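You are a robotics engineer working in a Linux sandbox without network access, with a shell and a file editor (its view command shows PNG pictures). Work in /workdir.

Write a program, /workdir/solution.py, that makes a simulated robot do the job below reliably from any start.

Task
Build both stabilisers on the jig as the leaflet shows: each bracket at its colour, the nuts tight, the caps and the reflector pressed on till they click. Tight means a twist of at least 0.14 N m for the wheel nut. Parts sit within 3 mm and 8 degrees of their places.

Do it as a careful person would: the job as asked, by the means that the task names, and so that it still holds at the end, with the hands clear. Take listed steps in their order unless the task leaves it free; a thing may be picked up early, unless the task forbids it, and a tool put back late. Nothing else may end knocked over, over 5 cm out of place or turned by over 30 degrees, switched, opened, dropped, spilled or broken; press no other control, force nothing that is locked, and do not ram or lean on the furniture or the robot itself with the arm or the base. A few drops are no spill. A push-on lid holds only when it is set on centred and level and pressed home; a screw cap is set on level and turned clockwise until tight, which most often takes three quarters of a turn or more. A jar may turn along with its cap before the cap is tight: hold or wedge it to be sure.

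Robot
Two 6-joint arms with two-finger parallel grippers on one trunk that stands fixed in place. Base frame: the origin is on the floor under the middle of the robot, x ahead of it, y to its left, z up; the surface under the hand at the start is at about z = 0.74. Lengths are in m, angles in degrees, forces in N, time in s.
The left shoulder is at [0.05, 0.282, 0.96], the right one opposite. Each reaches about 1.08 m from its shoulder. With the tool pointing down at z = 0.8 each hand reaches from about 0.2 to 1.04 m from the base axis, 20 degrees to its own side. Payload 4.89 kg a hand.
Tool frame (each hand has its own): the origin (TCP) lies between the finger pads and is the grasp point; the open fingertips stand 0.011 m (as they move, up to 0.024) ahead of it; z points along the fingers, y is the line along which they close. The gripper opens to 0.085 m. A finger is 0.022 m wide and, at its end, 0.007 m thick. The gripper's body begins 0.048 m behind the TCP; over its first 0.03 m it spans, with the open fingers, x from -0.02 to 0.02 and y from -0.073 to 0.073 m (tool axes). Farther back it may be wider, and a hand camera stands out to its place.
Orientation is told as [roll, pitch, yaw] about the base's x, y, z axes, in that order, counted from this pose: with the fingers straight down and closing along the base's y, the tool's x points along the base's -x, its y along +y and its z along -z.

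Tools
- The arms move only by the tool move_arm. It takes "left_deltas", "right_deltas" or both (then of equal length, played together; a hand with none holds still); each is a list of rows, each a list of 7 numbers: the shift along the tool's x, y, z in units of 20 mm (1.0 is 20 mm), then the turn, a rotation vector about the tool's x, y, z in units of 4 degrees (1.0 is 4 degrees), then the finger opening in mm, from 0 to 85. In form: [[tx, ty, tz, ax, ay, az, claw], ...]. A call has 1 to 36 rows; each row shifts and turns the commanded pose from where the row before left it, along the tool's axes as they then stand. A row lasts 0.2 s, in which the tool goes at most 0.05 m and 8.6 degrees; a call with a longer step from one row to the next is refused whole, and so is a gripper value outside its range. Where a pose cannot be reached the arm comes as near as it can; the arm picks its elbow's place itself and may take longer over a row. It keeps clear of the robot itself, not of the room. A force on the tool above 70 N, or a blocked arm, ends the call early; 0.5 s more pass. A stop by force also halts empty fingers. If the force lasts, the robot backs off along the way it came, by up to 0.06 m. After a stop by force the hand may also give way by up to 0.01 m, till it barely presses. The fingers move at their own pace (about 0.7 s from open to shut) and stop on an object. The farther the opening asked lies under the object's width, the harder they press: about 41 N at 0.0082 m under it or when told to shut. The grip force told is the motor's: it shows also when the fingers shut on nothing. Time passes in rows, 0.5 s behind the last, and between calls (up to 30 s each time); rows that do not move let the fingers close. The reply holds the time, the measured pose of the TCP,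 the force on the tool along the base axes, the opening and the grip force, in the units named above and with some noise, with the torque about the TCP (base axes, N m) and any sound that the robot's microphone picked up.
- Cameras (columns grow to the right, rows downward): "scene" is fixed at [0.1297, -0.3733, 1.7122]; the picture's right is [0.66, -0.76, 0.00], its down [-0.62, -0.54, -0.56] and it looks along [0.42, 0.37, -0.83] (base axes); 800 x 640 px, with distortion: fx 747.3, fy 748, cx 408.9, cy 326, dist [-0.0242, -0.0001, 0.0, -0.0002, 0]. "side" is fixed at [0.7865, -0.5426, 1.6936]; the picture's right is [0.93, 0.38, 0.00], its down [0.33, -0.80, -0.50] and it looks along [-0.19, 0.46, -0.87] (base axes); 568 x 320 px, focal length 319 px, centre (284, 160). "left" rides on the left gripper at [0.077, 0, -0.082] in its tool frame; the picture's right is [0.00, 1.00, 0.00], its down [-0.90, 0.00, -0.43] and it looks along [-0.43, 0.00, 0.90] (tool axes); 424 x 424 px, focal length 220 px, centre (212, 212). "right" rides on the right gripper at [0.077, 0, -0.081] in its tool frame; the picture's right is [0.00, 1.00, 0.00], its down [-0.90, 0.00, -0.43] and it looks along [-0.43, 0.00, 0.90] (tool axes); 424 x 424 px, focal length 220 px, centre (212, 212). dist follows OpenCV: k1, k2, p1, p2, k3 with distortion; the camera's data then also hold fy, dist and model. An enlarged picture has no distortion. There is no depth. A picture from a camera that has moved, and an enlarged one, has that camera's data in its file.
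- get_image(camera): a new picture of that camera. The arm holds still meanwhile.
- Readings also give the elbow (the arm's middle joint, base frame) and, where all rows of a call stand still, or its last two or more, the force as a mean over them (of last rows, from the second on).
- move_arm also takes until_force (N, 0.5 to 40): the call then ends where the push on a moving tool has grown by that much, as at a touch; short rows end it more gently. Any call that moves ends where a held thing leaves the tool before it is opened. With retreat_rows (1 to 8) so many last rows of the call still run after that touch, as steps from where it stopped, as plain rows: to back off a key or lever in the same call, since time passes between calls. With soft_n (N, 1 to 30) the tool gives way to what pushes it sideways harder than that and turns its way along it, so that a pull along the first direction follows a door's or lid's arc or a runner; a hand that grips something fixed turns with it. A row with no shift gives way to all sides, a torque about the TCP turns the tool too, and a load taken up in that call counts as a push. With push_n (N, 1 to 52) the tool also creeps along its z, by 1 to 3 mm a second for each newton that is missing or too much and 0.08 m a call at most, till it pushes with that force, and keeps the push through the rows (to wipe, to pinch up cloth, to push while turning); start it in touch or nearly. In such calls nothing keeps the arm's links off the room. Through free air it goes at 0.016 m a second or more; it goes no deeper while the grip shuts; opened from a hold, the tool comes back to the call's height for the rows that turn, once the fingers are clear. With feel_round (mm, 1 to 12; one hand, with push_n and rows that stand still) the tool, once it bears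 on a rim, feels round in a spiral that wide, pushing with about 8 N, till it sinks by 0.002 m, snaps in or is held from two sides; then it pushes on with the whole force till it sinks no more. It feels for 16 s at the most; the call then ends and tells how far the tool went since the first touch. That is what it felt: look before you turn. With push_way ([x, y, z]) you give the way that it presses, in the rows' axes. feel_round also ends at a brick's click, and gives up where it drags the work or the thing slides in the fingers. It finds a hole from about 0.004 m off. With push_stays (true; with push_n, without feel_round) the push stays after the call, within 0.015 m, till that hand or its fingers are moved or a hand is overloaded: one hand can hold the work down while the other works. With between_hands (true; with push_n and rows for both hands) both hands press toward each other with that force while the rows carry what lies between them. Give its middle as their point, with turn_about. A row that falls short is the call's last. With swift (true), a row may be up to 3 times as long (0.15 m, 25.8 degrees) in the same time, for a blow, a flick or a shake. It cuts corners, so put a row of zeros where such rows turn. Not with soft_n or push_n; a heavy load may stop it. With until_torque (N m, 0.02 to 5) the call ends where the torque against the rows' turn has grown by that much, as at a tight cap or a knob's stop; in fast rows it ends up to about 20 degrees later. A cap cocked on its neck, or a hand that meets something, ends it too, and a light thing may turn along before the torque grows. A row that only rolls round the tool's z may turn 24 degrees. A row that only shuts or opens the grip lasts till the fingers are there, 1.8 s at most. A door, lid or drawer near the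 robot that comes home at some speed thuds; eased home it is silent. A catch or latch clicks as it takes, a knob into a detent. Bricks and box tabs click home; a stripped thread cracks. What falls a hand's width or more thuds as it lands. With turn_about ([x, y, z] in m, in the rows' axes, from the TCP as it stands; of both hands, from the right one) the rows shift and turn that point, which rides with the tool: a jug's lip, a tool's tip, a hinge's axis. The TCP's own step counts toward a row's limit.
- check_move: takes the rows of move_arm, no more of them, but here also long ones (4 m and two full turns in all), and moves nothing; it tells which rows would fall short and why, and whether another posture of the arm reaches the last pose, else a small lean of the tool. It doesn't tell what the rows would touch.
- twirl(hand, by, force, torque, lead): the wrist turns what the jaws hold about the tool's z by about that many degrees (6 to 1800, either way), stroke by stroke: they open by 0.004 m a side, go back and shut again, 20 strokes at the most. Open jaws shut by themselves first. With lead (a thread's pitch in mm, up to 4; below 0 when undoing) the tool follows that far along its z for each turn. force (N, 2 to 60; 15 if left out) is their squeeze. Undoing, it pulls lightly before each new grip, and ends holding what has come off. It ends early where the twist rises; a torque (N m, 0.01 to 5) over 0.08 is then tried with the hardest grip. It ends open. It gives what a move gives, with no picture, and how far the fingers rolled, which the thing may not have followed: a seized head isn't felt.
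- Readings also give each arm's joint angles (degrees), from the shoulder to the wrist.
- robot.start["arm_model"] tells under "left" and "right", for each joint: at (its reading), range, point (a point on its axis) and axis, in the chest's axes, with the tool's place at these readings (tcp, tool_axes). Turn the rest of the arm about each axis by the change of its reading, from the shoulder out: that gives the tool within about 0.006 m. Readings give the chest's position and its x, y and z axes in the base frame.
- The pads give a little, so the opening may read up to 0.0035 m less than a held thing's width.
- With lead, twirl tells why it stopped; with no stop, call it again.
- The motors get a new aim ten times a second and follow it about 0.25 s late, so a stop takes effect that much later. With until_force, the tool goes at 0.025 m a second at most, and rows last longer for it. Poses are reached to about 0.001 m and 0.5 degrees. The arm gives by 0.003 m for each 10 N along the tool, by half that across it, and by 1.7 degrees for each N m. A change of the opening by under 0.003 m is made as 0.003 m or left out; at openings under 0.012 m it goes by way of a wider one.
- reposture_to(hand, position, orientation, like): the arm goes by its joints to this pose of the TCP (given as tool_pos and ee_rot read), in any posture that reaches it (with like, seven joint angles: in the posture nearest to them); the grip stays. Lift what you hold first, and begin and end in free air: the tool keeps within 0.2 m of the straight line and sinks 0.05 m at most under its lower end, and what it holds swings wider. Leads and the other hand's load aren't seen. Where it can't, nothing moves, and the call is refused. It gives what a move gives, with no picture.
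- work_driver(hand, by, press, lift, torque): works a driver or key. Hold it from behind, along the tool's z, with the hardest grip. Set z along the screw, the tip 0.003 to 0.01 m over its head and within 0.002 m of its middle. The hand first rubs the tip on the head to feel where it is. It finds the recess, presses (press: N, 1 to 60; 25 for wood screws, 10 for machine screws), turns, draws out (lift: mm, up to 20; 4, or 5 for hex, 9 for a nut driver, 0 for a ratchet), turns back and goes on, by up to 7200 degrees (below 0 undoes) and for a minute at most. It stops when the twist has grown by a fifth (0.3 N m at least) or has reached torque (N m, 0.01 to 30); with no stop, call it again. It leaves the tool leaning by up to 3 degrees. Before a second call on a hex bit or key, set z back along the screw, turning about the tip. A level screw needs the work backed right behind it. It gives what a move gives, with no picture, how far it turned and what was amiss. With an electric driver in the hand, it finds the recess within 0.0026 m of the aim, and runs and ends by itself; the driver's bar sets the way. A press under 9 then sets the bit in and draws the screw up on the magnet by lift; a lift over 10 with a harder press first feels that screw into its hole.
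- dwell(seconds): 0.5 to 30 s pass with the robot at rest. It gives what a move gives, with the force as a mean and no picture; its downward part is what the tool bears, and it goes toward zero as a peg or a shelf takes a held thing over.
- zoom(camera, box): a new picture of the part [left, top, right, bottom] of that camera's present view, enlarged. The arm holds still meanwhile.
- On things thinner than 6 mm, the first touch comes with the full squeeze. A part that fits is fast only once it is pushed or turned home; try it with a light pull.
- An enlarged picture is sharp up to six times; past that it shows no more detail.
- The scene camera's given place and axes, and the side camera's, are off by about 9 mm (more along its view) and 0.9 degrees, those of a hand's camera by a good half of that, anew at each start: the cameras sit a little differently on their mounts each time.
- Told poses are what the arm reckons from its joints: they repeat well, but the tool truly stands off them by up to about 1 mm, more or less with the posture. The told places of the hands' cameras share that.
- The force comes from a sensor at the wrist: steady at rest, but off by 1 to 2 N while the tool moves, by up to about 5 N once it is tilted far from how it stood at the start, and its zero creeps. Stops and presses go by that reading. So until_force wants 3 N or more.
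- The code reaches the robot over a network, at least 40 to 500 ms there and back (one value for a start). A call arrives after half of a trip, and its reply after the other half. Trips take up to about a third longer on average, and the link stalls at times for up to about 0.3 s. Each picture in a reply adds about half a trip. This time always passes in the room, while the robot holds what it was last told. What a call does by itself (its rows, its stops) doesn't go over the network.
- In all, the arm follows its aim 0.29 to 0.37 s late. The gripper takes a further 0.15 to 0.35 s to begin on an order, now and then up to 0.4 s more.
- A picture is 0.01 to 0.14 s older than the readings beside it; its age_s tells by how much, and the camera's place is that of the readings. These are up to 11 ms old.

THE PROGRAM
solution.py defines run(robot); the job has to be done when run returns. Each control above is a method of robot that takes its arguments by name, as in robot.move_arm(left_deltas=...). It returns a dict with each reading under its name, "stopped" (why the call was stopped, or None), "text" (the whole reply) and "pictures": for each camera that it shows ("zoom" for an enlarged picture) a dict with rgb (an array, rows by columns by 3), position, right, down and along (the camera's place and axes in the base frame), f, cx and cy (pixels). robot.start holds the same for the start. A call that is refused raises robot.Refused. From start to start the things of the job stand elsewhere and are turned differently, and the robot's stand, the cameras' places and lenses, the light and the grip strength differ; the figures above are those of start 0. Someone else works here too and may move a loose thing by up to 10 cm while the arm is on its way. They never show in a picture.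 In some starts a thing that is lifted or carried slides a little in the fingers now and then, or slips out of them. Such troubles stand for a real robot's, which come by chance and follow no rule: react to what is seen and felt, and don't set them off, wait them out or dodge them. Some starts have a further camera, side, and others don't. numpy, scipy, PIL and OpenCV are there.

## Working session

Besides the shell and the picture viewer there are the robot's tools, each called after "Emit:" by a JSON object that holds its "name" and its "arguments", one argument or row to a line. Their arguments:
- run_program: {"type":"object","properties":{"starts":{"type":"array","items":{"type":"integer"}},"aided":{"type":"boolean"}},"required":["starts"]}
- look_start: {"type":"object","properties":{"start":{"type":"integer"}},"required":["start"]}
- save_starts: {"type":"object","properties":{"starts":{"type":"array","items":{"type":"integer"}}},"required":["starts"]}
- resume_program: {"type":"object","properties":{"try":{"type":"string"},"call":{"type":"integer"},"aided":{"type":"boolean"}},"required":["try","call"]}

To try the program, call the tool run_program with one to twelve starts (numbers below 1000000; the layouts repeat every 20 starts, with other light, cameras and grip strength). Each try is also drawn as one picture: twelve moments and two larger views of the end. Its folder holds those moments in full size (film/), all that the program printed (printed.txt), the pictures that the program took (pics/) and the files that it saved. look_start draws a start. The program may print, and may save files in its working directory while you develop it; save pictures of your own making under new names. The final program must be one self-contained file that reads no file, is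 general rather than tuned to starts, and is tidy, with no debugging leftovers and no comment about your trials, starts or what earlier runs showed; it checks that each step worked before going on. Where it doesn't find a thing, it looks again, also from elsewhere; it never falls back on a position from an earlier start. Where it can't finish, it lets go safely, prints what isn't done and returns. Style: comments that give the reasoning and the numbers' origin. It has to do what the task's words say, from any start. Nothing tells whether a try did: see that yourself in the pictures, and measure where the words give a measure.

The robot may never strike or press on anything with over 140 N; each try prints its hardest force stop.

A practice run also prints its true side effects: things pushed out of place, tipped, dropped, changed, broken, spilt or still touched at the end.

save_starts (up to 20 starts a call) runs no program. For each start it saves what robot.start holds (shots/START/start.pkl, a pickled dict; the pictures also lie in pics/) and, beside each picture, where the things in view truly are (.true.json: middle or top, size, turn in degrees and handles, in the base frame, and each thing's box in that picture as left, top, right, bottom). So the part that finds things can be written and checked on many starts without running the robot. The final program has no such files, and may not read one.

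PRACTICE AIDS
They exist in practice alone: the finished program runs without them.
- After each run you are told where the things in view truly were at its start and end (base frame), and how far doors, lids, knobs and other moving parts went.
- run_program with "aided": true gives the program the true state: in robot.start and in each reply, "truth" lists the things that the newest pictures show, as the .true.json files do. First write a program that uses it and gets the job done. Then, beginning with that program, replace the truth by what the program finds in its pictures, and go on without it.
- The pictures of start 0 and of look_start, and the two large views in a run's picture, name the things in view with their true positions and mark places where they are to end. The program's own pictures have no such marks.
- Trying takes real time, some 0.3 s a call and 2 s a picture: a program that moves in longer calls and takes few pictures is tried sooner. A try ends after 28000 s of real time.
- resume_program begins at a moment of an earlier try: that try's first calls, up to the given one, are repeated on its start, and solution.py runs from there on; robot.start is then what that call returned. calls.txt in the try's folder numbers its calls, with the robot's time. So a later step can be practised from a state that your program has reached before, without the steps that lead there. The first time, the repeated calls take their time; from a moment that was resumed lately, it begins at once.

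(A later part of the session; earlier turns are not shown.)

Emit:
{"name": "run_program", "arguments": {
  "starts": [0,1,2,3,4,5,6,7,8,9]
}}

```text
start 0: the program ran to its end; ended at 52 s after 105 calls; force stops 0; side effects: none; picture: runs/013_start0/film.png
truly, at the start (base frame, m): wheel bolt middle [0.492, 0.188, 0.785], turned -99.0 degrees; green-banded bracket middle [0.628, 0.268, 0.77], turned 173.0 degrees; thick spacer middle [0.416, 0.317, 0.75], turned -104.0 degrees; wheel washer middle [0.507, 0.286, 0.759], turned -99.0 degrees; brass bush middle [0.474, 0.043, 0.755], turned -42.0 degrees; stabiliser wheel middle [0.75, 0.411, 0.755], turned 80.0 degrees; wheel washer middle [0.441, 0.195, 0.759], turned -99.0 degrees; wheel bolt middle [0.574, -0.15, 0.785], turned -93.0 degrees; red-banded bracket middle [0.65, -0.193, 0.77], turned -1.0 degrees; thick spacer middle [0.701, -0.132, 0.746], turned 102.0 degrees; wheel washer middle [0.568, -0.25, 0.759], turned -93.0 degrees; brass bush middle [0.603, 0.046, 0.763], turned 121.0 degrees; stabiliser wheel middle [0.818, -0.268, 0.755], turned 33.0 degrees; wheel washer middle [0.522, -0.147, 0.759], turned -93.0 degrees; wheel nut middle [0.448, 0.245, 0.763], turned -99.0 degrees; hub cap middle [0.366, 0.397, 0.754], turned -148.0 degrees
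truly, at the end (base frame, m): wheel bolt middle [0.492, 0.188, 0.785], turned -99.0 degrees; green-banded bracket middle [0.628, 0.268, 0.77], turned 173.0 degrees; thick spacer middle [0.416, 0.317, 0.75], turned -104.0 degrees; wheel washer middle [0.507, 0.286, 0.759], turned -99.0 degrees; brass bush middle [0.474, 0.043, 0.755], turned -42.0 degrees; stabiliser wheel middle [0.75, 0.411, 0.755], turned 80.0 degrees; wheel washer middle [0.441, 0.195, 0.759], turned -99.0 degrees; wheel bolt middle [0.574, -0.15, 0.785], turned -93.0 degrees; red-banded bracket middle [0.65, -0.193, 0.77], turned -1.0 degrees; thick spacer middle [0.701, -0.132, 0.746], turned 102.0 degrees; wheel washer middle [0.568, -0.25, 0.759], turned -93.0 degrees; brass bush middle [0.603, 0.046, 0.763], turned 121.0 degrees; stabiliser wheel middle [0.818, -0.268, 0.755], turned 33.0 degrees; wheel washer middle [0.522, -0.147, 0.759], turned -93.0 degrees; wheel nut middle [0.448, 0.245, 0.763], turned -99.0 degrees; hub cap middle [0.366, 0.397, 0.754], turned -148.0 degrees

start 1: the program ran to its end; ended at 52 s after 105 calls; force stops 0; side effects: none; picture: runs/013_start1/film.png
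truly, at the start (base frame, m): wheel bolt middle [0.577, 0.238, 0.785], turned -84.0 degrees; green-banded bracket middle [0.66, 0.255, 0.77], turned 180.0 degrees; thick spacer middle [0.459, 0.017, 0.746], turned -11.0 degrees; wheel washer middle [0.566, 0.337, 0.759], turned -84.0 degrees; brass bush middle [0.461, 0.118, 0.755], turned -95.0 degrees; stabiliser wheel middle [0.793, 0.429, 0.755], turned -121.0 degrees; wheel washer middle [0.525, 0.232, 0.759], turned -84.0 degrees; wheel bolt middle [0.566, -0.15, 0.785], turned -90.0 degrees; red-banded bracket middle [0.69, -0.2, 0.77], turned 1.0 degrees; thick spacer middle [0.607, 0.085, 0.754], turned 146.0 degrees; wheel washer middle [0.566, -0.25, 0.759], turned -90.0 degrees; brass bush middle [0.431, -0.114, 0.755], turned 164.0 degrees; stabiliser wheel middle [0.841, -0.298, 0.755], turned -97.0 degrees; wheel washer middle [0.514, -0.15, 0.759], turned -90.0 degrees; wheel nut middle [0.52, 0.282, 0.763], turned -84.0 degrees; hub cap middle [0.468, 0.398, 0.759], turned 171.0 degrees
truly, at the end (base frame, m): wheel bolt middle [0.577, 0.238, 0.785], turned -84.0 degrees; green-banded bracket middle [0.66, 0.255, 0.77], turned 180.0 degrees; thick spacer middle [0.459, 0.017, 0.746], turned -11.0 degrees; wheel washer middle [0.566, 0.337, 0.759], turned -84.0 degrees; brass bush middle [0.461, 0.118, 0.755], turned -95.0 degrees; stabiliser wheel middle [0.793, 0.429, 0.755], turned -121.0 degrees; wheel washer middle [0.525, 0.232, 0.759], turned -84.0 degrees; wheel bolt middle [0.566, -0.15, 0.785], turned -90.0 degrees; red-banded bracket middle [0.69, -0.2, 0.77], turned 1.0 degrees; thick spacer middle [0.607, 0.085, 0.754], turned 146.0 degrees; wheel washer middle [0.566, -0.25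, 0.759], turned -90.0 degrees; brass bush middle [0.431, -0.114, 0.755], turned 164.0 degrees; stabiliser wheel middle [0.841, -0.298, 0.755], turned -97.0 degrees; wheel washer middle [0.514, -0.15, 0.759], turned -90.0 degrees; wheel nut middle [0.52, 0.282, 0.763], turned -84.0 degrees; hub cap middle [0.468, 0.398, 0.759], turned 171.0 degrees

start 2: the program ran to its end; ended at 75 s after 105 calls; force stops 0; side effects: none; picture: runs/013_start2/film.png
truly, at the start (base frame, m): wheel bolt middle [0.56, 0.181, 0.785], turned -91.0 degrees; green-banded bracket middle [0.749, 0.262, 0.77], turned -146.0 degrees; thick spacer middle [0.48, -0.114, 0.746], turned -147.0 degrees; wheel washer middle [0.562, 0.281, 0.759], turned -91.0 degrees; brass bush middle [0.622, 0.405, 0.755], turned 71.0 degrees; stabiliser wheel middle [0.932, 0.307, 0.755], turned 94.0 degrees; wheel washer middle [0.508, 0.182, 0.759], turned -91.0 degrees; wheel bolt middle [0.616, -0.191, 0.785], turned -84.0 degrees; red-banded bracket middle [0.745, -0.274, 0.77], turned -8.0 degrees; thick spacer middle [0.693, -0.145, 0.75], turned 3.0 degrees; wheel washer middle [0.626, -0.29, 0.759], turned -84.0 degrees; brass bush middle [0.546, -0.06, 0.755], turned 120.0 degrees; stabiliser wheel middle [0.897, -0.362, 0.755], turned -3.0 degrees; wheel washer middle [0.565, -0.196, 0.759], turned -84.0 degrees; wheel nut middle [0.509, 0.232, 0.763], turned -91.0 degrees; hub cap middle [0.469, 0.35, 0.759], turned 12.0 degrees
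truly, at the end (base frame, m): wheel bolt middle [0.56, 0.181, 0.785], turned -91.0 degrees; green-banded bracket middle [0.749, 0.262, 0.77], turned -146.0 degrees; thick spacer middle [0.48, -0.114, 0.746], turned -147.0 degrees; wheel washer middle [0.562, 0.281, 0.759], turned -91.0 degrees; brass bush middle [0.622, 0.405, 0.755], turned 71.0 degrees; stabiliser wheel middle [0.932, 0.307, 0.755], turned 94.0 degrees; wheel washer middle [0.508, 0.182, 0.759], turned -91.0 degrees; wheel bolt middle [0.616, -0.191, 0.785], turned -84.0 degrees; red-banded bracket middle [0.745, -0.274, 0.77], turned -8.0 degrees; thick spacer middle [0.693, -0.145, 0.75], turned 3.0 degrees; wheel washer middle [0.626, -0.29, 0.759], turned -84.0 degrees; brass bush middle [0.546, -0.06, 0.755], turned 120.0 degrees; stabiliser wheel middle [0.897, -0.362, 0.755], turned -3.0 degrees; wheel washer middle [0.565, -0.196, 0.759], turned -84.0 degrees; wheel nut middle [0.509, 0.232, 0.763], turned -91.0 degrees; hub cap middle [0.469, 0.35, 0.759], turned 12.0 degrees

start 3: the program ran to its end; ended at 70 s after 105 calls; force stops 0; side effects: none; picture: runs/013_start3/film.png
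truly, at the start (base frame, m): wheel bolt middle [0.652, 0.063, 0.785], turned -94.0 degrees; green-banded bracket middle [0.742, 0.106, 0.77], turned -172.0 degrees; thick spacer middle [0.664, -0.069, 0.754], turned -43.0 degrees; wheel washer middle [0.658, 0.163, 0.759], turned -94.0 degrees; brass bush middle [0.586, -0.084, 0.755], turned 121.0 degrees; stabiliser wheel middle [0.95, 0.238, 0.755], turned 83.0 degrees; wheel washer middle [0.6, 0.067, 0.759], turned -94.0 degrees; wheel bolt middle [0.666, -0.3, 0.785], turned -90.0 degrees; red-banded bracket middle [0.742, -0.335, 0.77], turned 12.0 degrees; thick spacer middle [0.522, -0.143, 0.746], turned 1.0 degrees; wheel washer middle [0.666, -0.4, 0.759], turned -90.0 degrees; brass bush middle [0.73, -0.485, 0.755], turned 21.0 degrees; stabiliser wheel middle [0.873, -0.472, 0.755], turned 93.0 degrees; wheel washer middle [0.614, -0.3, 0.759], turned -90.0 degrees; wheel nut middle [0.603, 0.117, 0.763], turned -94.0 degrees; hub cap middle [0.405, 0.13, 0.754], turned -142.0 degrees
truly, at the end (base frame, m): wheel bolt middle [0.652, 0.063, 0.785], turned -94.0 degrees; green-banded bracket middle [0.742, 0.106, 0.77], turned -172.0 degrees; thick spacer middle [0.664, -0.069, 0.754], turned -43.0 degrees; wheel washer middle [0.658, 0.163, 0.759], turned -94.0 degrees; brass bush middle [0.586, -0.084, 0.755], turned 121.0 degrees; stabiliser wheel middle [0.95, 0.238, 0.755], turned 83.0 degrees; wheel washer middle [0.6, 0.067, 0.759], turned -94.0 degrees; wheel bolt middle [0.666, -0.3, 0.785], turned -90.0 degrees; red-banded bracket middle [0.742, -0.335, 0.77], turned 12.0 degrees; thick spacer middle [0.522, -0.143, 0.746], turned 1.0 degrees; wheel washer middle [0.666, -0.4, 0.759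], turned -90.0 degrees; brass bush middle [0.73, -0.485, 0.755], turned 21.0 degrees; stabiliser wheel middle [0.873, -0.472, 0.755], turned 93.0 degrees; wheel washer middle [0.614, -0.3, 0.759], turned -90.0 degrees; wheel nut middle [0.603, 0.117, 0.763], turned -94.0 degrees; hub cap middle [0.405, 0.13, 0.754], turned -142.0 degrees

start 4: the program ran to its end; ended at 37 s after 105 calls; force stops 0; side effects: none; picture: runs/013_start4/film.png
truly, at the start (base frame, m): wheel bolt middle [0.542, 0.249, 0.785], turned -82.0 degrees; green-banded bracket middle [0.678, 0.284, 0.77], turned -175.0 degrees; thick spacer middle [0.784, 0.245, 0.746], turned -12.0 degrees; wheel washer middle [0.529, 0.348, 0.759], turned -82.0 degrees; brass bush middle [0.509, 0.116, 0.755], turned 49.0 degrees; stabiliser wheel middle [0.839, 0.385, 0.755], turned 14.0 degrees; wheel washer middle [0.491, 0.242, 0.759], turned -82.0 degrees; wheel bolt middle [0.611, -0.125, 0.785], turned -97.0 degrees; red-banded bracket middle [0.689, -0.174, 0.77], turned 3.0 degrees; thick spacer middle [0.521, -0.054, 0.746], turned 139.0 degrees; wheel washer middle [0.599, -0.225, 0.759], turned -97.0 degrees; brass bush middle [0.736, -0.314, 0.755], turned -35.0 degrees; stabiliser wheel middle [0.85, -0.3, 0.755], turned -48.0 degrees; wheel washer middle [0.56, -0.119, 0.759], turned -97.0 degrees; wheel nut middle [0.484, 0.291, 0.763], turned -82.0 degrees; hub cap middle [0.58, 0.455, 0.754], turned -99.0 degrees
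truly, at the end (base frame, m): wheel bolt middle [0.542, 0.249, 0.785], turned -82.0 degrees; green-banded bracket middle [0.678, 0.284, 0.77], turned -175.0 degrees; thick spacer middle [0.784, 0.245, 0.746], turned -12.0 degrees; wheel washer middle [0.529, 0.348, 0.759], turned -82.0 degrees; brass bush middle [0.509, 0.116, 0.755], turned 49.0 degrees; stabiliser wheel middle [0.839, 0.385, 0.755], turned 14.0 degrees; wheel washer middle [0.491, 0.242, 0.759], turned -82.0 degrees; wheel bolt middle [0.611, -0.125, 0.785], turned -97.0 degrees; red-banded bracket middle [0.689, -0.174, 0.77], turned 3.0 degrees; thick spacer middle [0.521, -0.054, 0.746], turned 139.0 degrees; wheel washer middle [0.599, -0.225, 0.759], turned -97.0 degrees; brass bush middle [0.736, -0.314, 0.755], turned -35.0 degrees; stabiliser wheel middle [0.85, -0.3, 0.755], turned -48.0 degrees; wheel washer middle [0.56, -0.119, 0.759], turned -97.0 degrees; wheel nut middle [0.484, 0.291, 0.763], turned -82.0 degrees; hub cap middle [0.58, 0.455, 0.754], turned -99.0 degrees

start 5: the program ran to its end; ended at 39 s after 105 calls; force stops 0; side effects: none; picture: runs/013_start5/film.png
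truly, at the start (base frame, m): wheel bolt middle [0.674, 0.132, 0.785], turned -81.0 degrees; green-banded bracket middle [0.829, 0.321, 0.77], turned -165.0 degrees; thick spacer middle [0.859, 0.195, 0.746], turned -94.0 degrees; wheel washer middle [0.658, 0.231, 0.759], turned -81.0 degrees; brass bush middle [0.891, 0.084, 0.763], turned 38.0 degrees; stabiliser wheel middle [1.035, 0.408, 0.755], turned 131.0 degrees; wheel washer middle [0.622, 0.124, 0.759], turned -81.0 degrees; wheel bolt middle [0.779, -0.168, 0.785], turned -92.0 degrees; red-banded bracket middle [0.856, -0.231, 0.77], turned -3.0 degrees; thick spacer middle [0.851, -0.41, 0.746], turned 123.0 degrees; wheel washer middle [0.775, -0.268, 0.759], turned -92.0 degrees; brass bush middle [0.771, -0.406, 0.755], turned 81.0 degrees; stabiliser wheel middle [1.028, -0.298, 0.755], turned 63.0 degrees; wheel washer middle [0.727, -0.166, 0.759], turned -92.0 degrees; wheel nut middle [0.615, 0.174, 0.763], turned -81.0 degrees; hub cap middle [0.605, 0.308, 0.761], turned -160.0 degrees
truly, at the end (base frame, m): wheel bolt middle [0.674, 0.132, 0.785], turned -81.0 degrees; green-banded bracket middle [0.829, 0.321, 0.77], turned -165.0 degrees; thick spacer middle [0.859, 0.195, 0.746], turned -94.0 degrees; wheel washer middle [0.658, 0.231, 0.759], turned -81.0 degrees; brass bush middle [0.891, 0.084, 0.763], turned 38.0 degrees; stabiliser wheel middle [1.035, 0.408, 0.755], turned 131.0 degrees; wheel washer middle [0.622, 0.124, 0.759], turned -81.0 degrees; wheel bolt middle [0.779, -0.168, 0.785], turned -92.0 degrees; red-banded bracket middle [0.856, -0.231, 0.77], turned -3.0 degrees; thick spacer middle [0.851, -0.41, 0.746], turned 123.0 degrees; wheel washer middle [0.775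, -0.268, 0.759], turned -92.0 degrees; brass bush middle [0.771, -0.406, 0.755], turned 81.0 degrees; stabiliser wheel middle [1.028, -0.298, 0.755], turned 63.0 degrees; wheel washer middle [0.727, -0.166, 0.759], turned -92.0 degrees; wheel nut middle [0.615, 0.174, 0.763], turned -81.0 degrees; hub cap middle [0.605, 0.308, 0.761], turned -160.0 degrees

start 6: the program ran to its end; ended at 41 s after 105 calls; force stops 0; side effects: none; picture: runs/013_start6/film.png
truly, at the start (base frame, m): wheel bolt middle [0.612, 0.005, 0.785], turned -122.0 degrees; green-banded bracket middle [0.781, 0.147, 0.77], turned 166.0 degrees; thick spacer middle [0.789, -0.13, 0.754], turned 64.0 degrees; wheel washer middle [0.665, 0.09, 0.759], turned -122.0 degrees; brass bush middle [0.627, -0.081, 0.755], turned 79.0 degrees; stabiliser wheel middle [0.915, 0.275, 0.755], turned 85.0 degrees; wheel washer middle [0.568, 0.033, 0.759], turned -122.0 degrees; wheel bolt middle [0.716, -0.3, 0.785], turned -90.0 degrees; red-banded bracket middle [0.796, -0.354, 0.77], turned 6.0 degrees; thick spacer middle [0.682, -0.117, 0.754], turned -142.0 degrees; wheel washer middle [0.716, -0.4, 0.759], turned -90.0 degrees; brass bush middle [0.618, -0.414, 0.755], turned -89.0 degrees; stabiliser wheel middle [0.933, -0.453, 0.755], turned -40.0 degrees; wheel washer middle [0.664, -0.3, 0.759], turned -90.0 degrees; wheel nut middle [0.595, 0.075, 0.763], turned -122.0 degrees; hub cap middle [0.6, 0.159, 0.76], turned 65.0 degrees
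truly, at the end (base frame, m): wheel bolt middle [0.612, 0.005, 0.785], turned -122.0 degrees; green-banded bracket middle [0.781, 0.147, 0.77], turned 166.0 degrees; thick spacer middle [0.789, -0.13, 0.754], turned 64.0 degrees; wheel washer middle [0.665, 0.09, 0.759], turned -122.0 degrees; brass bush middle [0.627, -0.081, 0.755], turned 79.0 degrees; stabiliser wheel middle [0.915, 0.275, 0.755], turned 85.0 degrees; wheel washer middle [0.568, 0.033, 0.759], turned -122.0 degrees; wheel bolt middle [0.716, -0.3, 0.785], turned -90.0 degrees; red-banded bracket middle [0.796, -0.354, 0.77], turned 6.0 degrees; thick spacer middle [0.682, -0.117, 0.754], turned -142.0 degrees; wheel washer middle [0.716, -0.4, 0.759], turned -90.0 degrees; brass bush middle [0.618, -0.414, 0.755], turned -89.0 degrees; stabiliser wheel middle [0.933, -0.453, 0.755], turned -40.0 degrees; wheel washer middle [0.664, -0.3, 0.759], turned -90.0 degrees; wheel nut middle [0.595, 0.075, 0.763], turned -122.0 degrees; hub cap middle [0.6, 0.159, 0.76], turned 65.0 degrees

start 7: the program ran to its end; ended at 37 s after 105 calls; force stops 0; side effects: none; picture: runs/013_start7/film.png
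truly, at the start (base frame, m): wheel bolt middle [0.566, 0.28, 0.785], turned -90.0 degrees; green-banded bracket middle [0.534, 0.198, 0.761], turned 109.0 degrees; thick spacer middle [0.424, 0.109, 0.746], turned -154.0 degrees; wheel washer middle [0.566, 0.38, 0.759], turned -90.0 degrees; brass bush middle [0.581, 0.339, 0.765], turned -8.0 degrees; stabiliser wheel middle [0.769, 0.376, 0.755], turned -85.0 degrees; wheel washer middle [0.514, 0.28, 0.759], turned -90.0 degrees; wheel bolt middle [0.57, -0.095, 0.785], turned -101.0 degrees; red-banded bracket middle [0.653, -0.142, 0.77], turned -2.0 degrees; thick spacer middle [0.465, 0.005, 0.746], turned -157.0 degrees; wheel washer middle [0.55, -0.193, 0.759], turned -101.0 degrees; brass bush middle [0.4, 0.026, 0.755], turned 106.0 degrees; stabiliser wheel middle [0.829, -0.286, 0.755], turned 145.0 degrees; wheel washer middle [0.519, -0.085, 0.759], turned -101.0 degrees; wheel nut middle [0.514, 0.33, 0.763], turned -90.0 degrees; hub cap middle [0.363, 0.338, 0.754], turned 127.0 degrees
truly, at the end (base frame, m): wheel bolt middle [0.566, 0.28, 0.785], turned -90.0 degrees; green-banded bracket middle [0.534, 0.198, 0.761], turned 109.0 degrees; thick spacer middle [0.424, 0.109, 0.746], turned -154.0 degrees; wheel washer middle [0.566, 0.38, 0.759], turned -90.0 degrees; brass bush middle [0.581, 0.339, 0.765], turned -8.0 degrees; stabiliser wheel middle [0.769, 0.376, 0.755], turned -85.0 degrees; wheel washer middle [0.514, 0.28, 0.759], turned -90.0 degrees; wheel bolt middle [0.57, -0.095, 0.785], turned -101.0 degrees; red-banded bracket middle [0.653, -0.142, 0.77], turned -2.0 degrees; thick spacer middle [0.465, 0.005, 0.746], turned -157.0 degrees; wheel washer middle [0.55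, -0.193, 0.759], turned -101.0 degrees; brass bush middle [0.4, 0.026, 0.755], turned 106.0 degrees; stabiliser wheel middle [0.829, -0.286, 0.755], turned 145.0 degrees; wheel washer middle [0.519, -0.085, 0.759], turned -101.0 degrees; wheel nut middle [0.514, 0.33, 0.763], turned -90.0 degrees; hub cap middle [0.363, 0.338, 0.754], turned 127.0 degrees

start 8: the program ran to its end; ended at 48 s after 105 calls; force stops 0; side effects: none; picture: runs/013_start8/film.png
truly, at the start (base frame, m): wheel bolt middle [0.621, 0.0, 0.785], turned -94.0 degrees; green-banded bracket middle [0.779, 0.198, 0.77], turned -159.0 degrees; thick spacer middle [0.782, -0.069, 0.754], turned -140.0 degrees; wheel washer middle [0.627, 0.1, 0.759], turned -94.0 degrees; brass bush middle [0.691, 0.103, 0.755], turned 124.0 degrees; stabiliser wheel middle [0.928, 0.339, 0.755], turned -60.0 degrees; wheel washer middle [0.569, 0.004, 0.759], turned -94.0 degrees; wheel bolt middle [0.73, -0.243, 0.785], turned -91.0 degrees; red-banded bracket middle [0.845, -0.246, 0.756], turned 5.0 degrees; thick spacer middle [0.773, 0.027, 0.754], turned 40.0 degrees; wheel washer middle [0.728, -0.343, 0.759], turned -91.0 degrees; brass bush middle [0.651, -0.482, 0.755], turned -140.0 degrees; stabiliser wheel middle [0.992, -0.426, 0.755], turned -53.0 degrees; wheel washer middle [0.678, -0.242, 0.759], turned -91.0 degrees; wheel nut middle [0.572, 0.053, 0.763], turned -94.0 degrees; hub cap middle [0.585, 0.176, 0.764], turned -63.0 degrees
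truly, at the end (base frame, m): wheel bolt middle [0.621, 0.0, 0.785], turned -94.0 degrees; green-banded bracket middle [0.779, 0.198, 0.77], turned -159.0 degrees; thick spacer middle [0.782, -0.069, 0.754], turned -140.0 degrees; wheel washer middle [0.627, 0.1, 0.759], turned -94.0 degrees; brass bush middle [0.691, 0.103, 0.755], turned 124.0 degrees; stabiliser wheel middle [0.928, 0.339, 0.755], turned -60.0 degrees; wheel washer middle [0.569, 0.004, 0.759], turned -94.0 degrees; wheel bolt middle [0.73, -0.243, 0.785], turned -91.0 degrees; red-banded bracket middle [0.845, -0.246, 0.756], turned 5.0 degrees; thick spacer middle [0.773, 0.027, 0.754], turned 40.0 degrees; wheel washer middle [0.728, -0.343, 0.759], turned -91.0 degrees; brass bush middle [0.651, -0.482, 0.755], turned -140.0 degrees; stabiliser wheel middle [0.992, -0.426, 0.755], turned -53.0 degrees; wheel washer middle [0.678, -0.242, 0.759], turned -91.0 degrees; wheel nut middle [0.572, 0.053, 0.763], turned -94.0 degrees; hub cap middle [0.585, 0.176, 0.764], turned -63.0 degrees

start 9: the program ran to its end; ended at 37 s after 105 calls; force stops 0; side effects: none; picture: runs/013_start9/film.png
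truly, at the start (base frame, m): wheel bolt middle [0.459, 0.175, 0.785], turned -108.0 degrees; green-banded bracket middle [0.695, 0.288, 0.77], turned -172.0 degrees; thick spacer middle [0.463, 0.038, 0.746], turned -6.0 degrees; wheel washer middle [0.49, 0.27, 0.759], turned -108.0 degrees; brass bush middle [0.584, 0.197, 0.755], turned 96.0 degrees; stabiliser wheel middle [0.84, 0.341, 0.755], turned -117.0 degrees; wheel washer middle [0.409, 0.191, 0.759], turned -108.0 degrees; wheel bolt middle [0.624, -0.175, 0.785], turned -91.0 degrees; red-banded bracket middle [0.734, -0.227, 0.77], turned 17.0 degrees; thick spacer middle [0.686, -0.001, 0.754], turned 85.0 degrees; wheel washer middle [0.623, -0.275, 0.759], turned -91.0 degrees; brass bush middle [0.426, -0.23, 0.755], turned -54.0 degrees; stabiliser wheel middle [0.88, -0.341, 0.755], turned 67.0 degrees; wheel washer middle [0.572, -0.174, 0.759], turned -91.0 degrees; wheel nut middle [0.425, 0.239, 0.763], turned -108.0 degrees; hub cap middle [0.439, 0.316, 0.764], turned 65.0 degrees
truly, at the end (base frame, m): wheel bolt middle [0.459, 0.175, 0.785], turned -108.0 degrees; green-banded bracket middle [0.695, 0.288, 0.77], turned -172.0 degrees; thick spacer middle [0.463, 0.038, 0.746], turned -6.0 degrees; wheel washer middle [0.49, 0.27, 0.759], turned -108.0 degrees; brass bush middle [0.584, 0.197, 0.755], turned 96.0 degrees; stabiliser wheel middle [0.84, 0.341, 0.755], turned -117.0 degrees; wheel washer middle [0.409, 0.191, 0.759], turned -108.0 degrees; wheel bolt middle [0.624, -0.175, 0.785], turned -91.0 degrees; red-banded bracket middle [0.734, -0.227, 0.77], turned 17.0 degrees; thick spacer middle [0.686, -0.001, 0.754], turned 85.0 degrees; wheel washer middle [0.623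, -0.275, 0.759], turned -91.0 degrees; brass bush middle [0.426, -0.23, 0.755], turned -54.0 degrees; stabiliser wheel middle [0.88, -0.341, 0.755], turned 67.0 degrees; wheel washer middle [0.572, -0.174, 0.759], turned -91.0 degrees; wheel nut middle [0.425, 0.239, 0.763], turned -108.0 degrees; hub cap middle [0.439, 0.316, 0.764], turned 65.0 degrees
```

```bash
cd /workdir; tail -qn1 runs/013*/log.txt
```

```text
 105   49.4  real 54.97371959686279
 105   49.4  real 55.116410970687866
 105   70.1  real 67.6215443611145
 105   66.2  real 57.98806929588318
 105   36.0  real 48.20459747314453
 105   37.9  real 45.58621525764465
 105   39.7  real 50.68259072303772
 105   36.6  real 57.65462064743042
 105   46.3  real 52.812052965164185
 105   35.9  real 47.06085157394409
```

Emit:
{"name": "run_program", "arguments": {
  "starts": [10,11,12,13,14,15,16,17,18,19]
}}

```text
start 10: the program ran to its end; ended at 57 s after 105 calls; force stops 0; side effects: none; picture: runs/014_start10/film.png
truly, at the start (base frame, m): wheel bolt middle [0.471, 0.053, 0.785], turned -81.0 degrees; green-banded bracket middle [0.652, 0.182, 0.77], turned 156.0 degrees; thick spacer middle [0.677, -0.033, 0.754], turned -1.0 degrees; wheel washer middle [0.455, 0.152, 0.759], turned -81.0 degrees; brass bush middle [0.464, 0.084, 0.765], turned -51.0 degrees; stabiliser wheel middle [0.821, 0.277, 0.755], turned 167.0 degrees; wheel washer middle [0.42, 0.045, 0.759], turned -81.0 degrees; wheel bolt middle [0.566, -0.25, 0.785], turned -90.0 degrees; red-banded bracket middle [0.634, -0.311, 0.77], turned 2.0 degrees; thick spacer middle [0.46, -0.087, 0.746], turned 86.0 degrees; wheel washer middle [0.566, -0.35, 0.759], turned -90.0 degrees; brass bush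 middle [0.354, -0.32, 0.755], turned 43.0 degrees; stabiliser wheel middle [0.793, -0.356, 0.755], turned -45.0 degrees; wheel washer middle [0.514, -0.25, 0.759], turned -90.0 degrees; wheel nut middle [0.412, 0.094, 0.763], turned -81.0 degrees; hub cap middle [0.492, 0.306, 0.754], turned 102.0 degrees
truly, at the end (base frame, m): wheel bolt middle [0.471, 0.053, 0.785], turned -81.0 degrees; green-banded bracket middle [0.652, 0.182, 0.77], turned 156.0 degrees; thick spacer middle [0.677, -0.033, 0.754], turned -1.0 degrees; wheel washer middle [0.455, 0.152, 0.759], turned -81.0 degrees; brass bush middle [0.464, 0.084, 0.765], turned -51.0 degrees; stabiliser wheel middle [0.821, 0.277, 0.755], turned 167.0 degrees; wheel washer middle [0.42, 0.045, 0.759], turned -81.0 degrees; wheel bolt middle [0.566, -0.25, 0.785], turned -90.0 degrees; red-banded bracket middle [0.634, -0.311, 0.77], turned 2.0 degrees; thick spacer middle [0.46, -0.087, 0.746], turned 86.0 degrees; wheel washer middle [0.566, -0.35, 0.759], turned -90.0 degrees; brass bush middle [0.354, -0.32, 0.755], turned 43.0 degrees; stabiliser wheel middle [0.793, -0.356, 0.755], turned -45.0 degrees; wheel washer middle [0.514, -0.25, 0.759], turned -90.0 degrees; wheel nut middle [0.412, 0.094, 0.763], turned -81.0 degrees; hub cap middle [0.492, 0.306, 0.754], turned 102.0 degrees

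start 11: the program ran to its end; ended at 99 s after 105 calls; force stops 0; side effects: none; picture: runs/014_start11/film.png
truly, at the start (base frame, m): wheel bolt middle [0.592, 0.127, 0.785], turned -90.0 degrees; green-banded bracket middle [0.634, 0.004, 0.757], turned -89.0 degrees; thick spacer middle [0.69, 0.09, 0.746], turned 165.0 degrees; wheel washer middle [0.591, 0.227, 0.759], turned -90.0 degrees; brass bush middle [0.672, 0.131, 0.755], turned 147.0 degrees; stabiliser wheel middle [0.884, 0.329, 0.755], turned -29.0 degrees; wheel washer middle [0.54, 0.126, 0.759], turned -90.0 degrees; wheel bolt middle [0.666, -0.25, 0.785], turned -90.0 degrees; red-banded bracket middle [0.718, -0.181, 0.761], turned -102.0 degrees; thick spacer middle [0.741, -0.476, 0.746], turned -112.0 degrees; wheel washer middle [0.666, -0.35, 0.759], turned -90.0 degrees; brass bush middle [0.836, -0.199, 0.755], turned 45.0 degrees; stabiliser wheel middle [0.871, -0.399, 0.755], turned 101.0 degrees; wheel washer middle [0.614, -0.25, 0.759], turned -90.0 degrees; wheel nut middle [0.539, 0.176, 0.763], turned -90.0 degrees; hub cap middle [0.539, 0.226, 0.764], turned -90.0 degrees
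truly, at the end (base frame, m): wheel bolt middle [0.592, 0.127, 0.785], turned -90.0 degrees; green-banded bracket middle [0.634, 0.004, 0.757], turned -89.0 degrees; thick spacer middle [0.69, 0.09, 0.746], turned 165.0 degrees; wheel washer middle [0.591, 0.227, 0.759], turned -90.0 degrees; brass bush middle [0.672, 0.131, 0.755], turned 147.0 degrees; stabiliser wheel middle [0.884, 0.329, 0.755], turned -29.0 degrees; wheel washer middle [0.54, 0.126, 0.759], turned -90.0 degrees; wheel bolt middle [0.666, -0.25, 0.785], turned -90.0 degrees; red-banded bracket middle [0.718, -0.181, 0.761], turned -102.0 degrees; thick spacer middle [0.741, -0.476, 0.746], turned -112.0 degrees; wheel washer middle [0.666, -0.35, 0.759], turned -90.0 degrees; brass bush middle [0.836, -0.199, 0.755], turned 45.0 degrees; stabiliser wheel middle [0.871, -0.399, 0.755], turned 101.0 degrees; wheel washer middle [0.614, -0.25, 0.759], turned -90.0 degrees; wheel nut middle [0.539, 0.176, 0.763], turned -90.0 degrees; hub cap middle [0.539, 0.226, 0.764], turned -90.0 degrees

start 12: the program ran to its end; ended at 48 s after 105 calls; force stops 0; side effects: none; picture: runs/014_start12/film.png
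truly, at the start (base frame, m): wheel bolt middle [0.643, 0.232, 0.785], turned -56.0 degrees; green-banded bracket middle [0.774, 0.358, 0.77], turned 161.0 degrees; thick spacer middle [0.635, 0.118, 0.746], turned -33.0 degrees; wheel washer middle [0.587, 0.315, 0.759], turned -56.0 degrees; brass bush middle [0.64, 0.275, 0.765], turned 45.0 degrees; stabiliser wheel middle [0.953, 0.429, 0.755], turned -78.0 degrees; wheel washer middle [0.6, 0.203, 0.759], turned -56.0 degrees; wheel bolt middle [0.609, 0.002, 0.785], turned -88.0 degrees; red-banded bracket middle [0.713, -0.163, 0.77], turned 3.0 degrees; thick spacer middle [0.565, -0.288, 0.746], turned -137.0 degrees; wheel washer middle [0.612, -0.098, 0.759], turned -88.0 degrees; brass bush middle [0.66, -0.054, 0.748], turned -179.0 degrees; stabiliser wheel middle [0.871, -0.266, 0.755], turned -156.0 degrees; wheel washer middle [0.557, 0.0, 0.759], turned -88.0 degrees; wheel nut middle [0.572, 0.244, 0.763], turned -56.0 degrees; hub cap middle [0.521, 0.289, 0.764], turned 40.0 degrees
truly, at the end (base frame, m): wheel bolt middle [0.643, 0.232, 0.785], turned -56.0 degrees; green-banded bracket middle [0.774, 0.358, 0.77], turned 161.0 degrees; thick spacer middle [0.635, 0.118, 0.746], turned -33.0 degrees; wheel washer middle [0.587, 0.315, 0.759], turned -56.0 degrees; brass bush middle [0.64, 0.275, 0.765], turned 45.0 degrees; stabiliser wheel middle [0.953, 0.429, 0.755], turned -78.0 degrees; wheel washer middle [0.6, 0.203, 0.759], turned -56.0 degrees; wheel bolt middle [0.609, 0.002, 0.785], turned -88.0 degrees; red-banded bracket middle [0.713, -0.163, 0.77], turned 3.0 degrees; thick spacer middle [0.565, -0.288, 0.746], turned -137.0 degrees; wheel washer middle [0.612, -0.098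, 0.759], turned -88.0 degrees; brass bush middle [0.66, -0.054, 0.748], turned -179.0 degrees; stabiliser wheel middle [0.871, -0.266, 0.755], turned -156.0 degrees; wheel washer middle [0.557, 0.0, 0.759], turned -88.0 degrees; wheel nut middle [0.572, 0.244, 0.763], turned -56.0 degrees; hub cap middle [0.521, 0.289, 0.764], turned 40.0 degrees

start 13: the program ran to its end; ended at 50 s after 105 calls; force stops 0; side effects: none; picture: runs/014_start13/film.png
truly, at the start (base frame, m): wheel bolt middle [0.444, 0.035, 0.785], turned -92.0 degrees; green-banded bracket middle [0.619, 0.198, 0.77], turned -162.0 degrees; thick spacer middle [0.571, -0.119, 0.754], turned -135.0 degrees; wheel washer middle [0.446, 0.135, 0.759], turned -92.0 degrees; brass bush middle [0.598, 0.358, 0.755], turned 60.0 degrees; stabiliser wheel middle [0.783, 0.249, 0.755], turned -61.0 degrees; wheel washer middle [0.392, 0.037, 0.759], turned -92.0 degrees; wheel bolt middle [0.566, -0.25, 0.785], turned -90.0 degrees; red-banded bracket middle [0.629, -0.195, 0.754], turned -91.0 degrees; thick spacer middle [0.643, -0.093, 0.754], turned 30.0 degrees; wheel washer middle [0.566, -0.35, 0.759], turned -90.0 degrees; brass bush middle [0.74, -0.21, 0.755], turned 144.0 degrees; stabiliser wheel middle [0.803, -0.406, 0.755], turned 161.0 degrees; wheel washer middle [0.514, -0.25, 0.759], turned -90.0 degrees; wheel nut middle [0.393, 0.087, 0.763], turned -92.0 degrees; hub cap middle [0.368, 0.227, 0.759], turned -19.0 degrees
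truly, at the end (base frame, m): wheel bolt middle [0.444, 0.035, 0.785], turned -92.0 degrees; green-banded bracket middle [0.619, 0.198, 0.77], turned -162.0 degrees; thick spacer middle [0.571, -0.119, 0.754], turned -135.0 degrees; wheel washer middle [0.446, 0.135, 0.759], turned -92.0 degrees; brass bush middle [0.598, 0.358, 0.755], turned 60.0 degrees; stabiliser wheel middle [0.783, 0.249, 0.755], turned -61.0 degrees; wheel washer middle [0.392, 0.037, 0.759], turned -92.0 degrees; wheel bolt middle [0.566, -0.25, 0.785], turned -90.0 degrees; red-banded bracket middle [0.629, -0.195, 0.754], turned -91.0 degrees; thick spacer middle [0.643, -0.093, 0.754], turned 30.0 degrees; wheel washer middle [0.566, -0.35, 0.759], turned -90.0 degrees; brass bush middle [0.74, -0.21, 0.755], turned 144.0 degrees; stabiliser wheel middle [0.803, -0.406, 0.755], turned 161.0 degrees; wheel washer middle [0.514, -0.25, 0.759], turned -90.0 degrees; wheel nut middle [0.393, 0.087, 0.763], turned -92.0 degrees; hub cap middle [0.368, 0.227, 0.759], turned -19.0 degrees

start 14: the program ran to its end; ended at 71 s after 105 calls; force stops 0; side effects: none; picture: runs/014_start14/film.png
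truly, at the start (base frame, m): wheel bolt middle [0.56, -0.024, 0.785], turned -103.0 degrees; green-banded bracket middle [0.69, -0.046, 0.761], turned -28.0 degrees; thick spacer middle [0.809, -0.121, 0.754], turned -60.0 degrees; wheel washer middle [0.582, 0.073, 0.759], turned -103.0 degrees; brass bush middle [0.532, 0.144, 0.765], turned -15.0 degrees; stabiliser wheel middle [0.875, 0.223, 0.755], turned 69.0 degrees; wheel washer middle [0.509, -0.013, 0.759], turned -103.0 degrees; wheel bolt middle [0.67, -0.305, 0.785], turned -90.0 degrees; red-banded bracket middle [0.752, -0.362, 0.77], turned 7.0 degrees; thick spacer middle [0.522, -0.192, 0.746], turned 0.0 degrees; wheel washer middle [0.67, -0.405, 0.759], turned -90.0 degrees; brass bush middle [0.594, -0.145, 0.755], turned 170.0 degrees; stabiliser wheel middle [0.873, -0.481, 0.755], turned -78.0 degrees; wheel washer middle [0.618, -0.305, 0.759], turned -90.0 degrees; wheel nut middle [0.521, 0.036, 0.763], turned -103.0 degrees; hub cap middle [0.493, 0.091, 0.76], turned 3.0 degrees
truly, at the end (base frame, m): wheel bolt middle [0.56, -0.024, 0.785], turned -103.0 degrees; green-banded bracket middle [0.69, -0.046, 0.761], turned -28.0 degrees; thick spacer middle [0.809, -0.121, 0.754], turned -60.0 degrees; wheel washer middle [0.582, 0.073, 0.759], turned -103.0 degrees; brass bush middle [0.532, 0.144, 0.765], turned -15.0 degrees; stabiliser wheel middle [0.875, 0.223, 0.755], turned 69.0 degrees; wheel washer middle [0.509, -0.013, 0.759], turned -103.0 degrees; wheel bolt middle [0.67, -0.305, 0.785], turned -90.0 degrees; red-banded bracket middle [0.752, -0.362, 0.77], turned 7.0 degrees; thick spacer middle [0.522, -0.192, 0.746], turned 0.0 degrees; wheel washer middle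 [0.67, -0.405, 0.759], turned -90.0 degrees; brass bush middle [0.594, -0.145, 0.755], turned 170.0 degrees; stabiliser wheel middle [0.873, -0.481, 0.755], turned -78.0 degrees; wheel washer middle [0.618, -0.305, 0.759], turned -90.0 degrees; wheel nut middle [0.521, 0.036, 0.763], turned -103.0 degrees; hub cap middle [0.493, 0.091, 0.76], turned 3.0 degrees

start 15: the program ran to its end; ended at 38 s after 105 calls; force stops 0; side effects: none; picture: runs/014_start15/film.png
truly, at the start (base frame, m): wheel bolt middle [0.716, 0.08, 0.785], turned -90.0 degrees; green-banded bracket middle [0.749, 0.026, 0.754], turned -88.0 degrees; thick spacer middle [0.849, 0.127, 0.746], turned -8.0 degrees; wheel washer middle [0.716, 0.18, 0.759], turned -90.0 degrees; brass bush middle [0.648, -0.021, 0.755], turned 62.0 degrees; stabiliser wheel middle [0.998, 0.238, 0.755], turned -175.0 degrees; wheel washer middle [0.664, 0.08, 0.759], turned -90.0 degrees; wheel bolt middle [0.642, -0.236, 0.785], turned -81.0 degrees; red-banded bracket middle [0.801, -0.336, 0.77], turned -10.0 degrees; thick spacer middle [0.727, -0.46, 0.746], turned 15.0 degrees; wheel washer middle [0.658, -0.334, 0.759], turned -81.0 degrees; brass bush middle [0.545, -0.289, 0.747], turned -80.0 degrees; stabiliser wheel middle [0.939, -0.484, 0.755], turned 65.0 degrees; wheel washer middle [0.591, -0.244, 0.759], turned -81.0 degrees; wheel nut middle [0.664, 0.13, 0.763], turned -90.0 degrees; hub cap middle [0.466, 0.05, 0.754], turned 132.0 degrees
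truly, at the end (base frame, m): wheel bolt middle [0.716, 0.08, 0.785], turned -90.0 degrees; green-banded bracket middle [0.749, 0.026, 0.754], turned -88.0 degrees; thick spacer middle [0.849, 0.127, 0.746], turned -8.0 degrees; wheel washer middle [0.716, 0.18, 0.759], turned -90.0 degrees; brass bush middle [0.648, -0.021, 0.755], turned 62.0 degrees; stabiliser wheel middle [0.998, 0.238, 0.755], turned -175.0 degrees; wheel washer middle [0.664, 0.08, 0.759], turned -90.0 degrees; wheel bolt middle [0.642, -0.236, 0.785], turned -81.0 degrees; red-banded bracket middle [0.801, -0.336, 0.77], turned -10.0 degrees; thick spacer middle [0.727, -0.46, 0.746], turned 15.0 degrees; wheel washer middle [0.658, -0.334, 0.759], turned -81.0 degrees; brass bush middle [0.545, -0.289, 0.747], turned -80.0 degrees; stabiliser wheel middle [0.939, -0.484, 0.755], turned 65.0 degrees; wheel washer middle [0.591, -0.244, 0.759], turned -81.0 degrees; wheel nut middle [0.664, 0.13, 0.763], turned -90.0 degrees; hub cap middle [0.466, 0.05, 0.754], turned 132.0 degrees

start 16: the program ran to its end; ended at 54 s after 105 calls; force stops 0; side effects: none; picture: runs/014_start16/film.png
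truly, at the start (base frame, m): wheel bolt middle [0.666, 0.13, 0.785], turned -90.0 degrees; green-banded bracket middle [0.78, 0.164, 0.77], turned 174.0 degrees; thick spacer middle [0.582, 0.038, 0.746], turned 24.0 degrees; wheel washer middle [0.666, 0.23, 0.759], turned -90.0 degrees; brass bush middle [0.668, 0.025, 0.763], turned 31.0 degrees; stabiliser wheel middle [0.943, 0.312, 0.755], turned 103.0 degrees; wheel washer middle [0.614, 0.13, 0.759], turned -90.0 degrees; wheel bolt middle [0.522, -0.112, 0.785], turned -54.0 degrees; red-banded bracket middle [0.713, -0.33, 0.77], turned -2.0 degrees; thick spacer middle [0.581, -0.308, 0.75], turned -170.0 degrees; wheel washer middle [0.581, -0.193, 0.759], turned -54.0 degrees; brass bush middle [0.782, -0.08, 0.763], turned -82.0 degrees; stabiliser wheel middle [0.861, -0.346, 0.755], turned -37.0 degrees; wheel washer middle [0.48, -0.142, 0.759], turned -54.0 degrees; wheel nut middle [0.614, 0.18, 0.763], turned -90.0 degrees; hub cap middle [0.542, 0.245, 0.754], turned -124.0 degrees
truly, at the end (base frame, m): wheel bolt middle [0.666, 0.13, 0.785], turned -90.0 degrees; green-banded bracket middle [0.78, 0.164, 0.77], turned 174.0 degrees; thick spacer middle [0.582, 0.038, 0.746], turned 24.0 degrees; wheel washer middle [0.666, 0.23, 0.759], turned -90.0 degrees; brass bush middle [0.668, 0.025, 0.763], turned 31.0 degrees; stabiliser wheel middle [0.943, 0.312, 0.755], turned 103.0 degrees; wheel washer middle [0.614, 0.13, 0.759], turned -90.0 degrees; wheel bolt middle [0.522, -0.112, 0.785], turned -54.0 degrees; red-banded bracket middle [0.713, -0.33, 0.77], turned -2.0 degrees; thick spacer middle [0.581, -0.308, 0.75], turned -170.0 degrees; wheel washer middle [0.581, -0.193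, 0.759], turned -54.0 degrees; brass bush middle [0.782, -0.08, 0.763], turned -82.0 degrees; stabiliser wheel middle [0.861, -0.346, 0.755], turned -37.0 degrees; wheel washer middle [0.48, -0.142, 0.759], turned -54.0 degrees; wheel nut middle [0.614, 0.18, 0.763], turned -90.0 degrees; hub cap middle [0.542, 0.245, 0.754], turned -124.0 degrees

start 17: the program ran to its end; ended at 39 s after 105 calls; force stops 0; side effects: none; picture: runs/014_start17/film.png
truly, at the start (base frame, m): wheel bolt middle [0.62, 0.179, 0.785], turned -86.0 degrees; green-banded bracket middle [0.687, 0.215, 0.77], turned 178.0 degrees; thick spacer middle [0.489, 0.162, 0.746], turned 175.0 degrees; wheel washer middle [0.613, 0.279, 0.759], turned -86.0 degrees; brass bush middle [0.414, 0.048, 0.755], turned -105.0 degrees; stabiliser wheel middle [0.814, 0.262, 0.755], turned -76.0 degrees; wheel washer middle [0.568, 0.176, 0.759], turned -86.0 degrees; wheel bolt middle [0.523, -0.072, 0.785], turned -94.0 degrees; red-banded bracket middle [0.69, -0.289, 0.77], turned 25.0 degrees; thick spacer middle [0.693, 0.009, 0.754], turned 42.0 degrees; wheel washer middle [0.516, -0.172, 0.759], turned -94.0 degrees; brass bush middle [0.723, -0.036, 0.763], turned -138.0 degrees; stabiliser wheel middle [0.889, -0.357, 0.755], turned -128.0 degrees; wheel washer middle [0.471, -0.069, 0.759], turned -94.0 degrees; wheel nut middle [0.565, 0.226, 0.763], turned -86.0 degrees; hub cap middle [0.535, 0.28, 0.764], turned -7.0 degrees
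truly, at the end (base frame, m): wheel bolt middle [0.62, 0.179, 0.785], turned -86.0 degrees; green-banded bracket middle [0.687, 0.215, 0.77], turned 178.0 degrees; thick spacer middle [0.489, 0.162, 0.746], turned 175.0 degrees; wheel washer middle [0.613, 0.279, 0.759], turned -86.0 degrees; brass bush middle [0.414, 0.048, 0.755], turned -105.0 degrees; stabiliser wheel middle [0.814, 0.262, 0.755], turned -76.0 degrees; wheel washer middle [0.568, 0.176, 0.759], turned -86.0 degrees; wheel bolt middle [0.523, -0.072, 0.785], turned -94.0 degrees; red-banded bracket middle [0.69, -0.289, 0.77], turned 25.0 degrees; thick spacer middle [0.693, 0.009, 0.754], turned 42.0 degrees; wheel washer middle [0.516, -0.172, 0.759], turned -94.0 degrees; brass bush middle [0.723, -0.036, 0.763], turned -138.0 degrees; stabiliser wheel middle [0.889, -0.357, 0.755], turned -128.0 degrees; wheel washer middle [0.471, -0.069, 0.759], turned -94.0 degrees; wheel nut middle [0.565, 0.226, 0.763], turned -86.0 degrees; hub cap middle [0.535, 0.28, 0.764], turned -7.0 degrees

start 18: the program ran to its end; ended at 42 s after 105 calls; force stops 0; side effects: none; picture: runs/014_start18/film.png
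truly, at the start (base frame, m): wheel bolt middle [0.599, 0.208, 0.785], turned -84.0 degrees; green-banded bracket middle [0.572, 0.038, 0.756], turned -35.0 degrees; thick spacer middle [0.68, 0.042, 0.754], turned 88.0 degrees; wheel washer middle [0.588, 0.307, 0.759], turned -84.0 degrees; brass bush middle [0.541, 0.355, 0.765], turned 146.0 degrees; stabiliser wheel middle [0.873, 0.371, 0.755], turned -46.0 degrees; wheel washer middle [0.547, 0.202, 0.759], turned -84.0 degrees; wheel bolt middle [0.608, -0.231, 0.785], turned -95.0 degrees; red-banded bracket middle [0.704, -0.263, 0.77], turned 16.0 degrees; thick spacer middle [0.466, -0.085, 0.746], turned -174.0 degrees; wheel washer middle [0.599, -0.331, 0.759], turned -95.0 degrees; brass bush middle [0.711, -0.027, 0.763], turned 69.0 degrees; stabiliser wheel middle [0.87, -0.389, 0.755], turned 155.0 degrees; wheel washer middle [0.556, -0.226, 0.759], turned -95.0 degrees; wheel nut middle [0.541, 0.252, 0.763], turned -84.0 degrees; hub cap middle [0.536, 0.302, 0.764], turned -84.0 degrees
truly, at the end (base frame, m): wheel bolt middle [0.599, 0.208, 0.785], turned -84.0 degrees; green-banded bracket middle [0.572, 0.038, 0.756], turned -35.0 degrees; thick spacer middle [0.68, 0.042, 0.754], turned 88.0 degrees; wheel washer middle [0.588, 0.307, 0.759], turned -84.0 degrees; brass bush middle [0.541, 0.355, 0.765], turned 146.0 degrees; stabiliser wheel middle [0.873, 0.371, 0.755], turned -46.0 degrees; wheel washer middle [0.547, 0.202, 0.759], turned -84.0 degrees; wheel bolt middle [0.608, -0.231, 0.785], turned -95.0 degrees; red-banded bracket middle [0.704, -0.263, 0.77], turned 16.0 degrees; thick spacer middle [0.466, -0.085, 0.746], turned -174.0 degrees; wheel washer middle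 [0.599, -0.331, 0.759], turned -95.0 degrees; brass bush middle [0.711, -0.027, 0.763], turned 69.0 degrees; stabiliser wheel middle [0.87, -0.389, 0.755], turned 155.0 degrees; wheel washer middle [0.556, -0.226, 0.759], turned -95.0 degrees; wheel nut middle [0.541, 0.252, 0.763], turned -84.0 degrees; hub cap middle [0.536, 0.302, 0.764], turned -84.0 degrees

start 19: the program ran to its end; ended at 52 s after 105 calls; force stops 0; side effects: none; picture: runs/014_start19/film.png
truly, at the start (base frame, m): wheel bolt middle [0.602, 0.307, 0.785], turned -89.0 degrees; green-banded bracket middle [0.685, 0.361, 0.77], turned 168.0 degrees; thick spacer middle [0.537, 0.189, 0.746], turned -131.0 degrees; wheel washer middle [0.6, 0.407, 0.759], turned -89.0 degrees; brass bush middle [0.498, 0.126, 0.755], turned 150.0 degrees; stabiliser wheel middle [0.842, 0.449, 0.755], turned 70.0 degrees; wheel washer middle [0.55, 0.306, 0.759], turned -89.0 degrees; wheel bolt middle [0.463, -0.064, 0.785], turned -58.0 degrees; red-banded bracket middle [0.683, -0.131, 0.77], turned 15.0 degrees; thick spacer middle [0.76, -0.132, 0.746], turned 146.0 degrees; wheel washer middle [0.515, -0.149, 0.759], turned -58.0 degrees; brass bush middle [0.535, 0.135, 0.755], turned -33.0 degrees; stabiliser wheel middle [0.804, -0.318, 0.755], turned 88.0 degrees; wheel washer middle [0.418, -0.091, 0.759], turned -58.0 degrees; wheel nut middle [0.549, 0.356, 0.763], turned -89.0 degrees; hub cap middle [0.505, 0.454, 0.759], turned 67.0 degrees
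truly, at the end (base frame, m): wheel bolt middle [0.602, 0.307, 0.785], turned -89.0 degrees; green-banded bracket middle [0.685, 0.361, 0.77], turned 168.0 degrees; thick spacer middle [0.537, 0.189, 0.746], turned -131.0 degrees; wheel washer middle [0.6, 0.407, 0.759], turned -89.0 degrees; brass bush middle [0.498, 0.126, 0.755], turned 150.0 degrees; stabiliser wheel middle [0.842, 0.449, 0.755], turned 70.0 degrees; wheel washer middle [0.55, 0.306, 0.759], turned -89.0 degrees; wheel bolt middle [0.463, -0.064, 0.785], turned -58.0 degrees; red-banded bracket middle [0.683, -0.131, 0.77], turned 15.0 degrees; thick spacer middle [0.76, -0.132, 0.746], turned 146.0 degrees; wheel washer middle [0.515, -0.149, 0.759], turned -58.0 degrees; brass bush middle [0.535, 0.135, 0.755], turned -33.0 degrees; stabiliser wheel middle [0.804, -0.318, 0.755], turned 88.0 degrees; wheel washer middle [0.418, -0.091, 0.759], turned -58.0 degrees; wheel nut middle [0.549, 0.356, 0.763], turned -89.0 degrees; hub cap middle [0.505, 0.454, 0.759], turned 67.0 degrees
```

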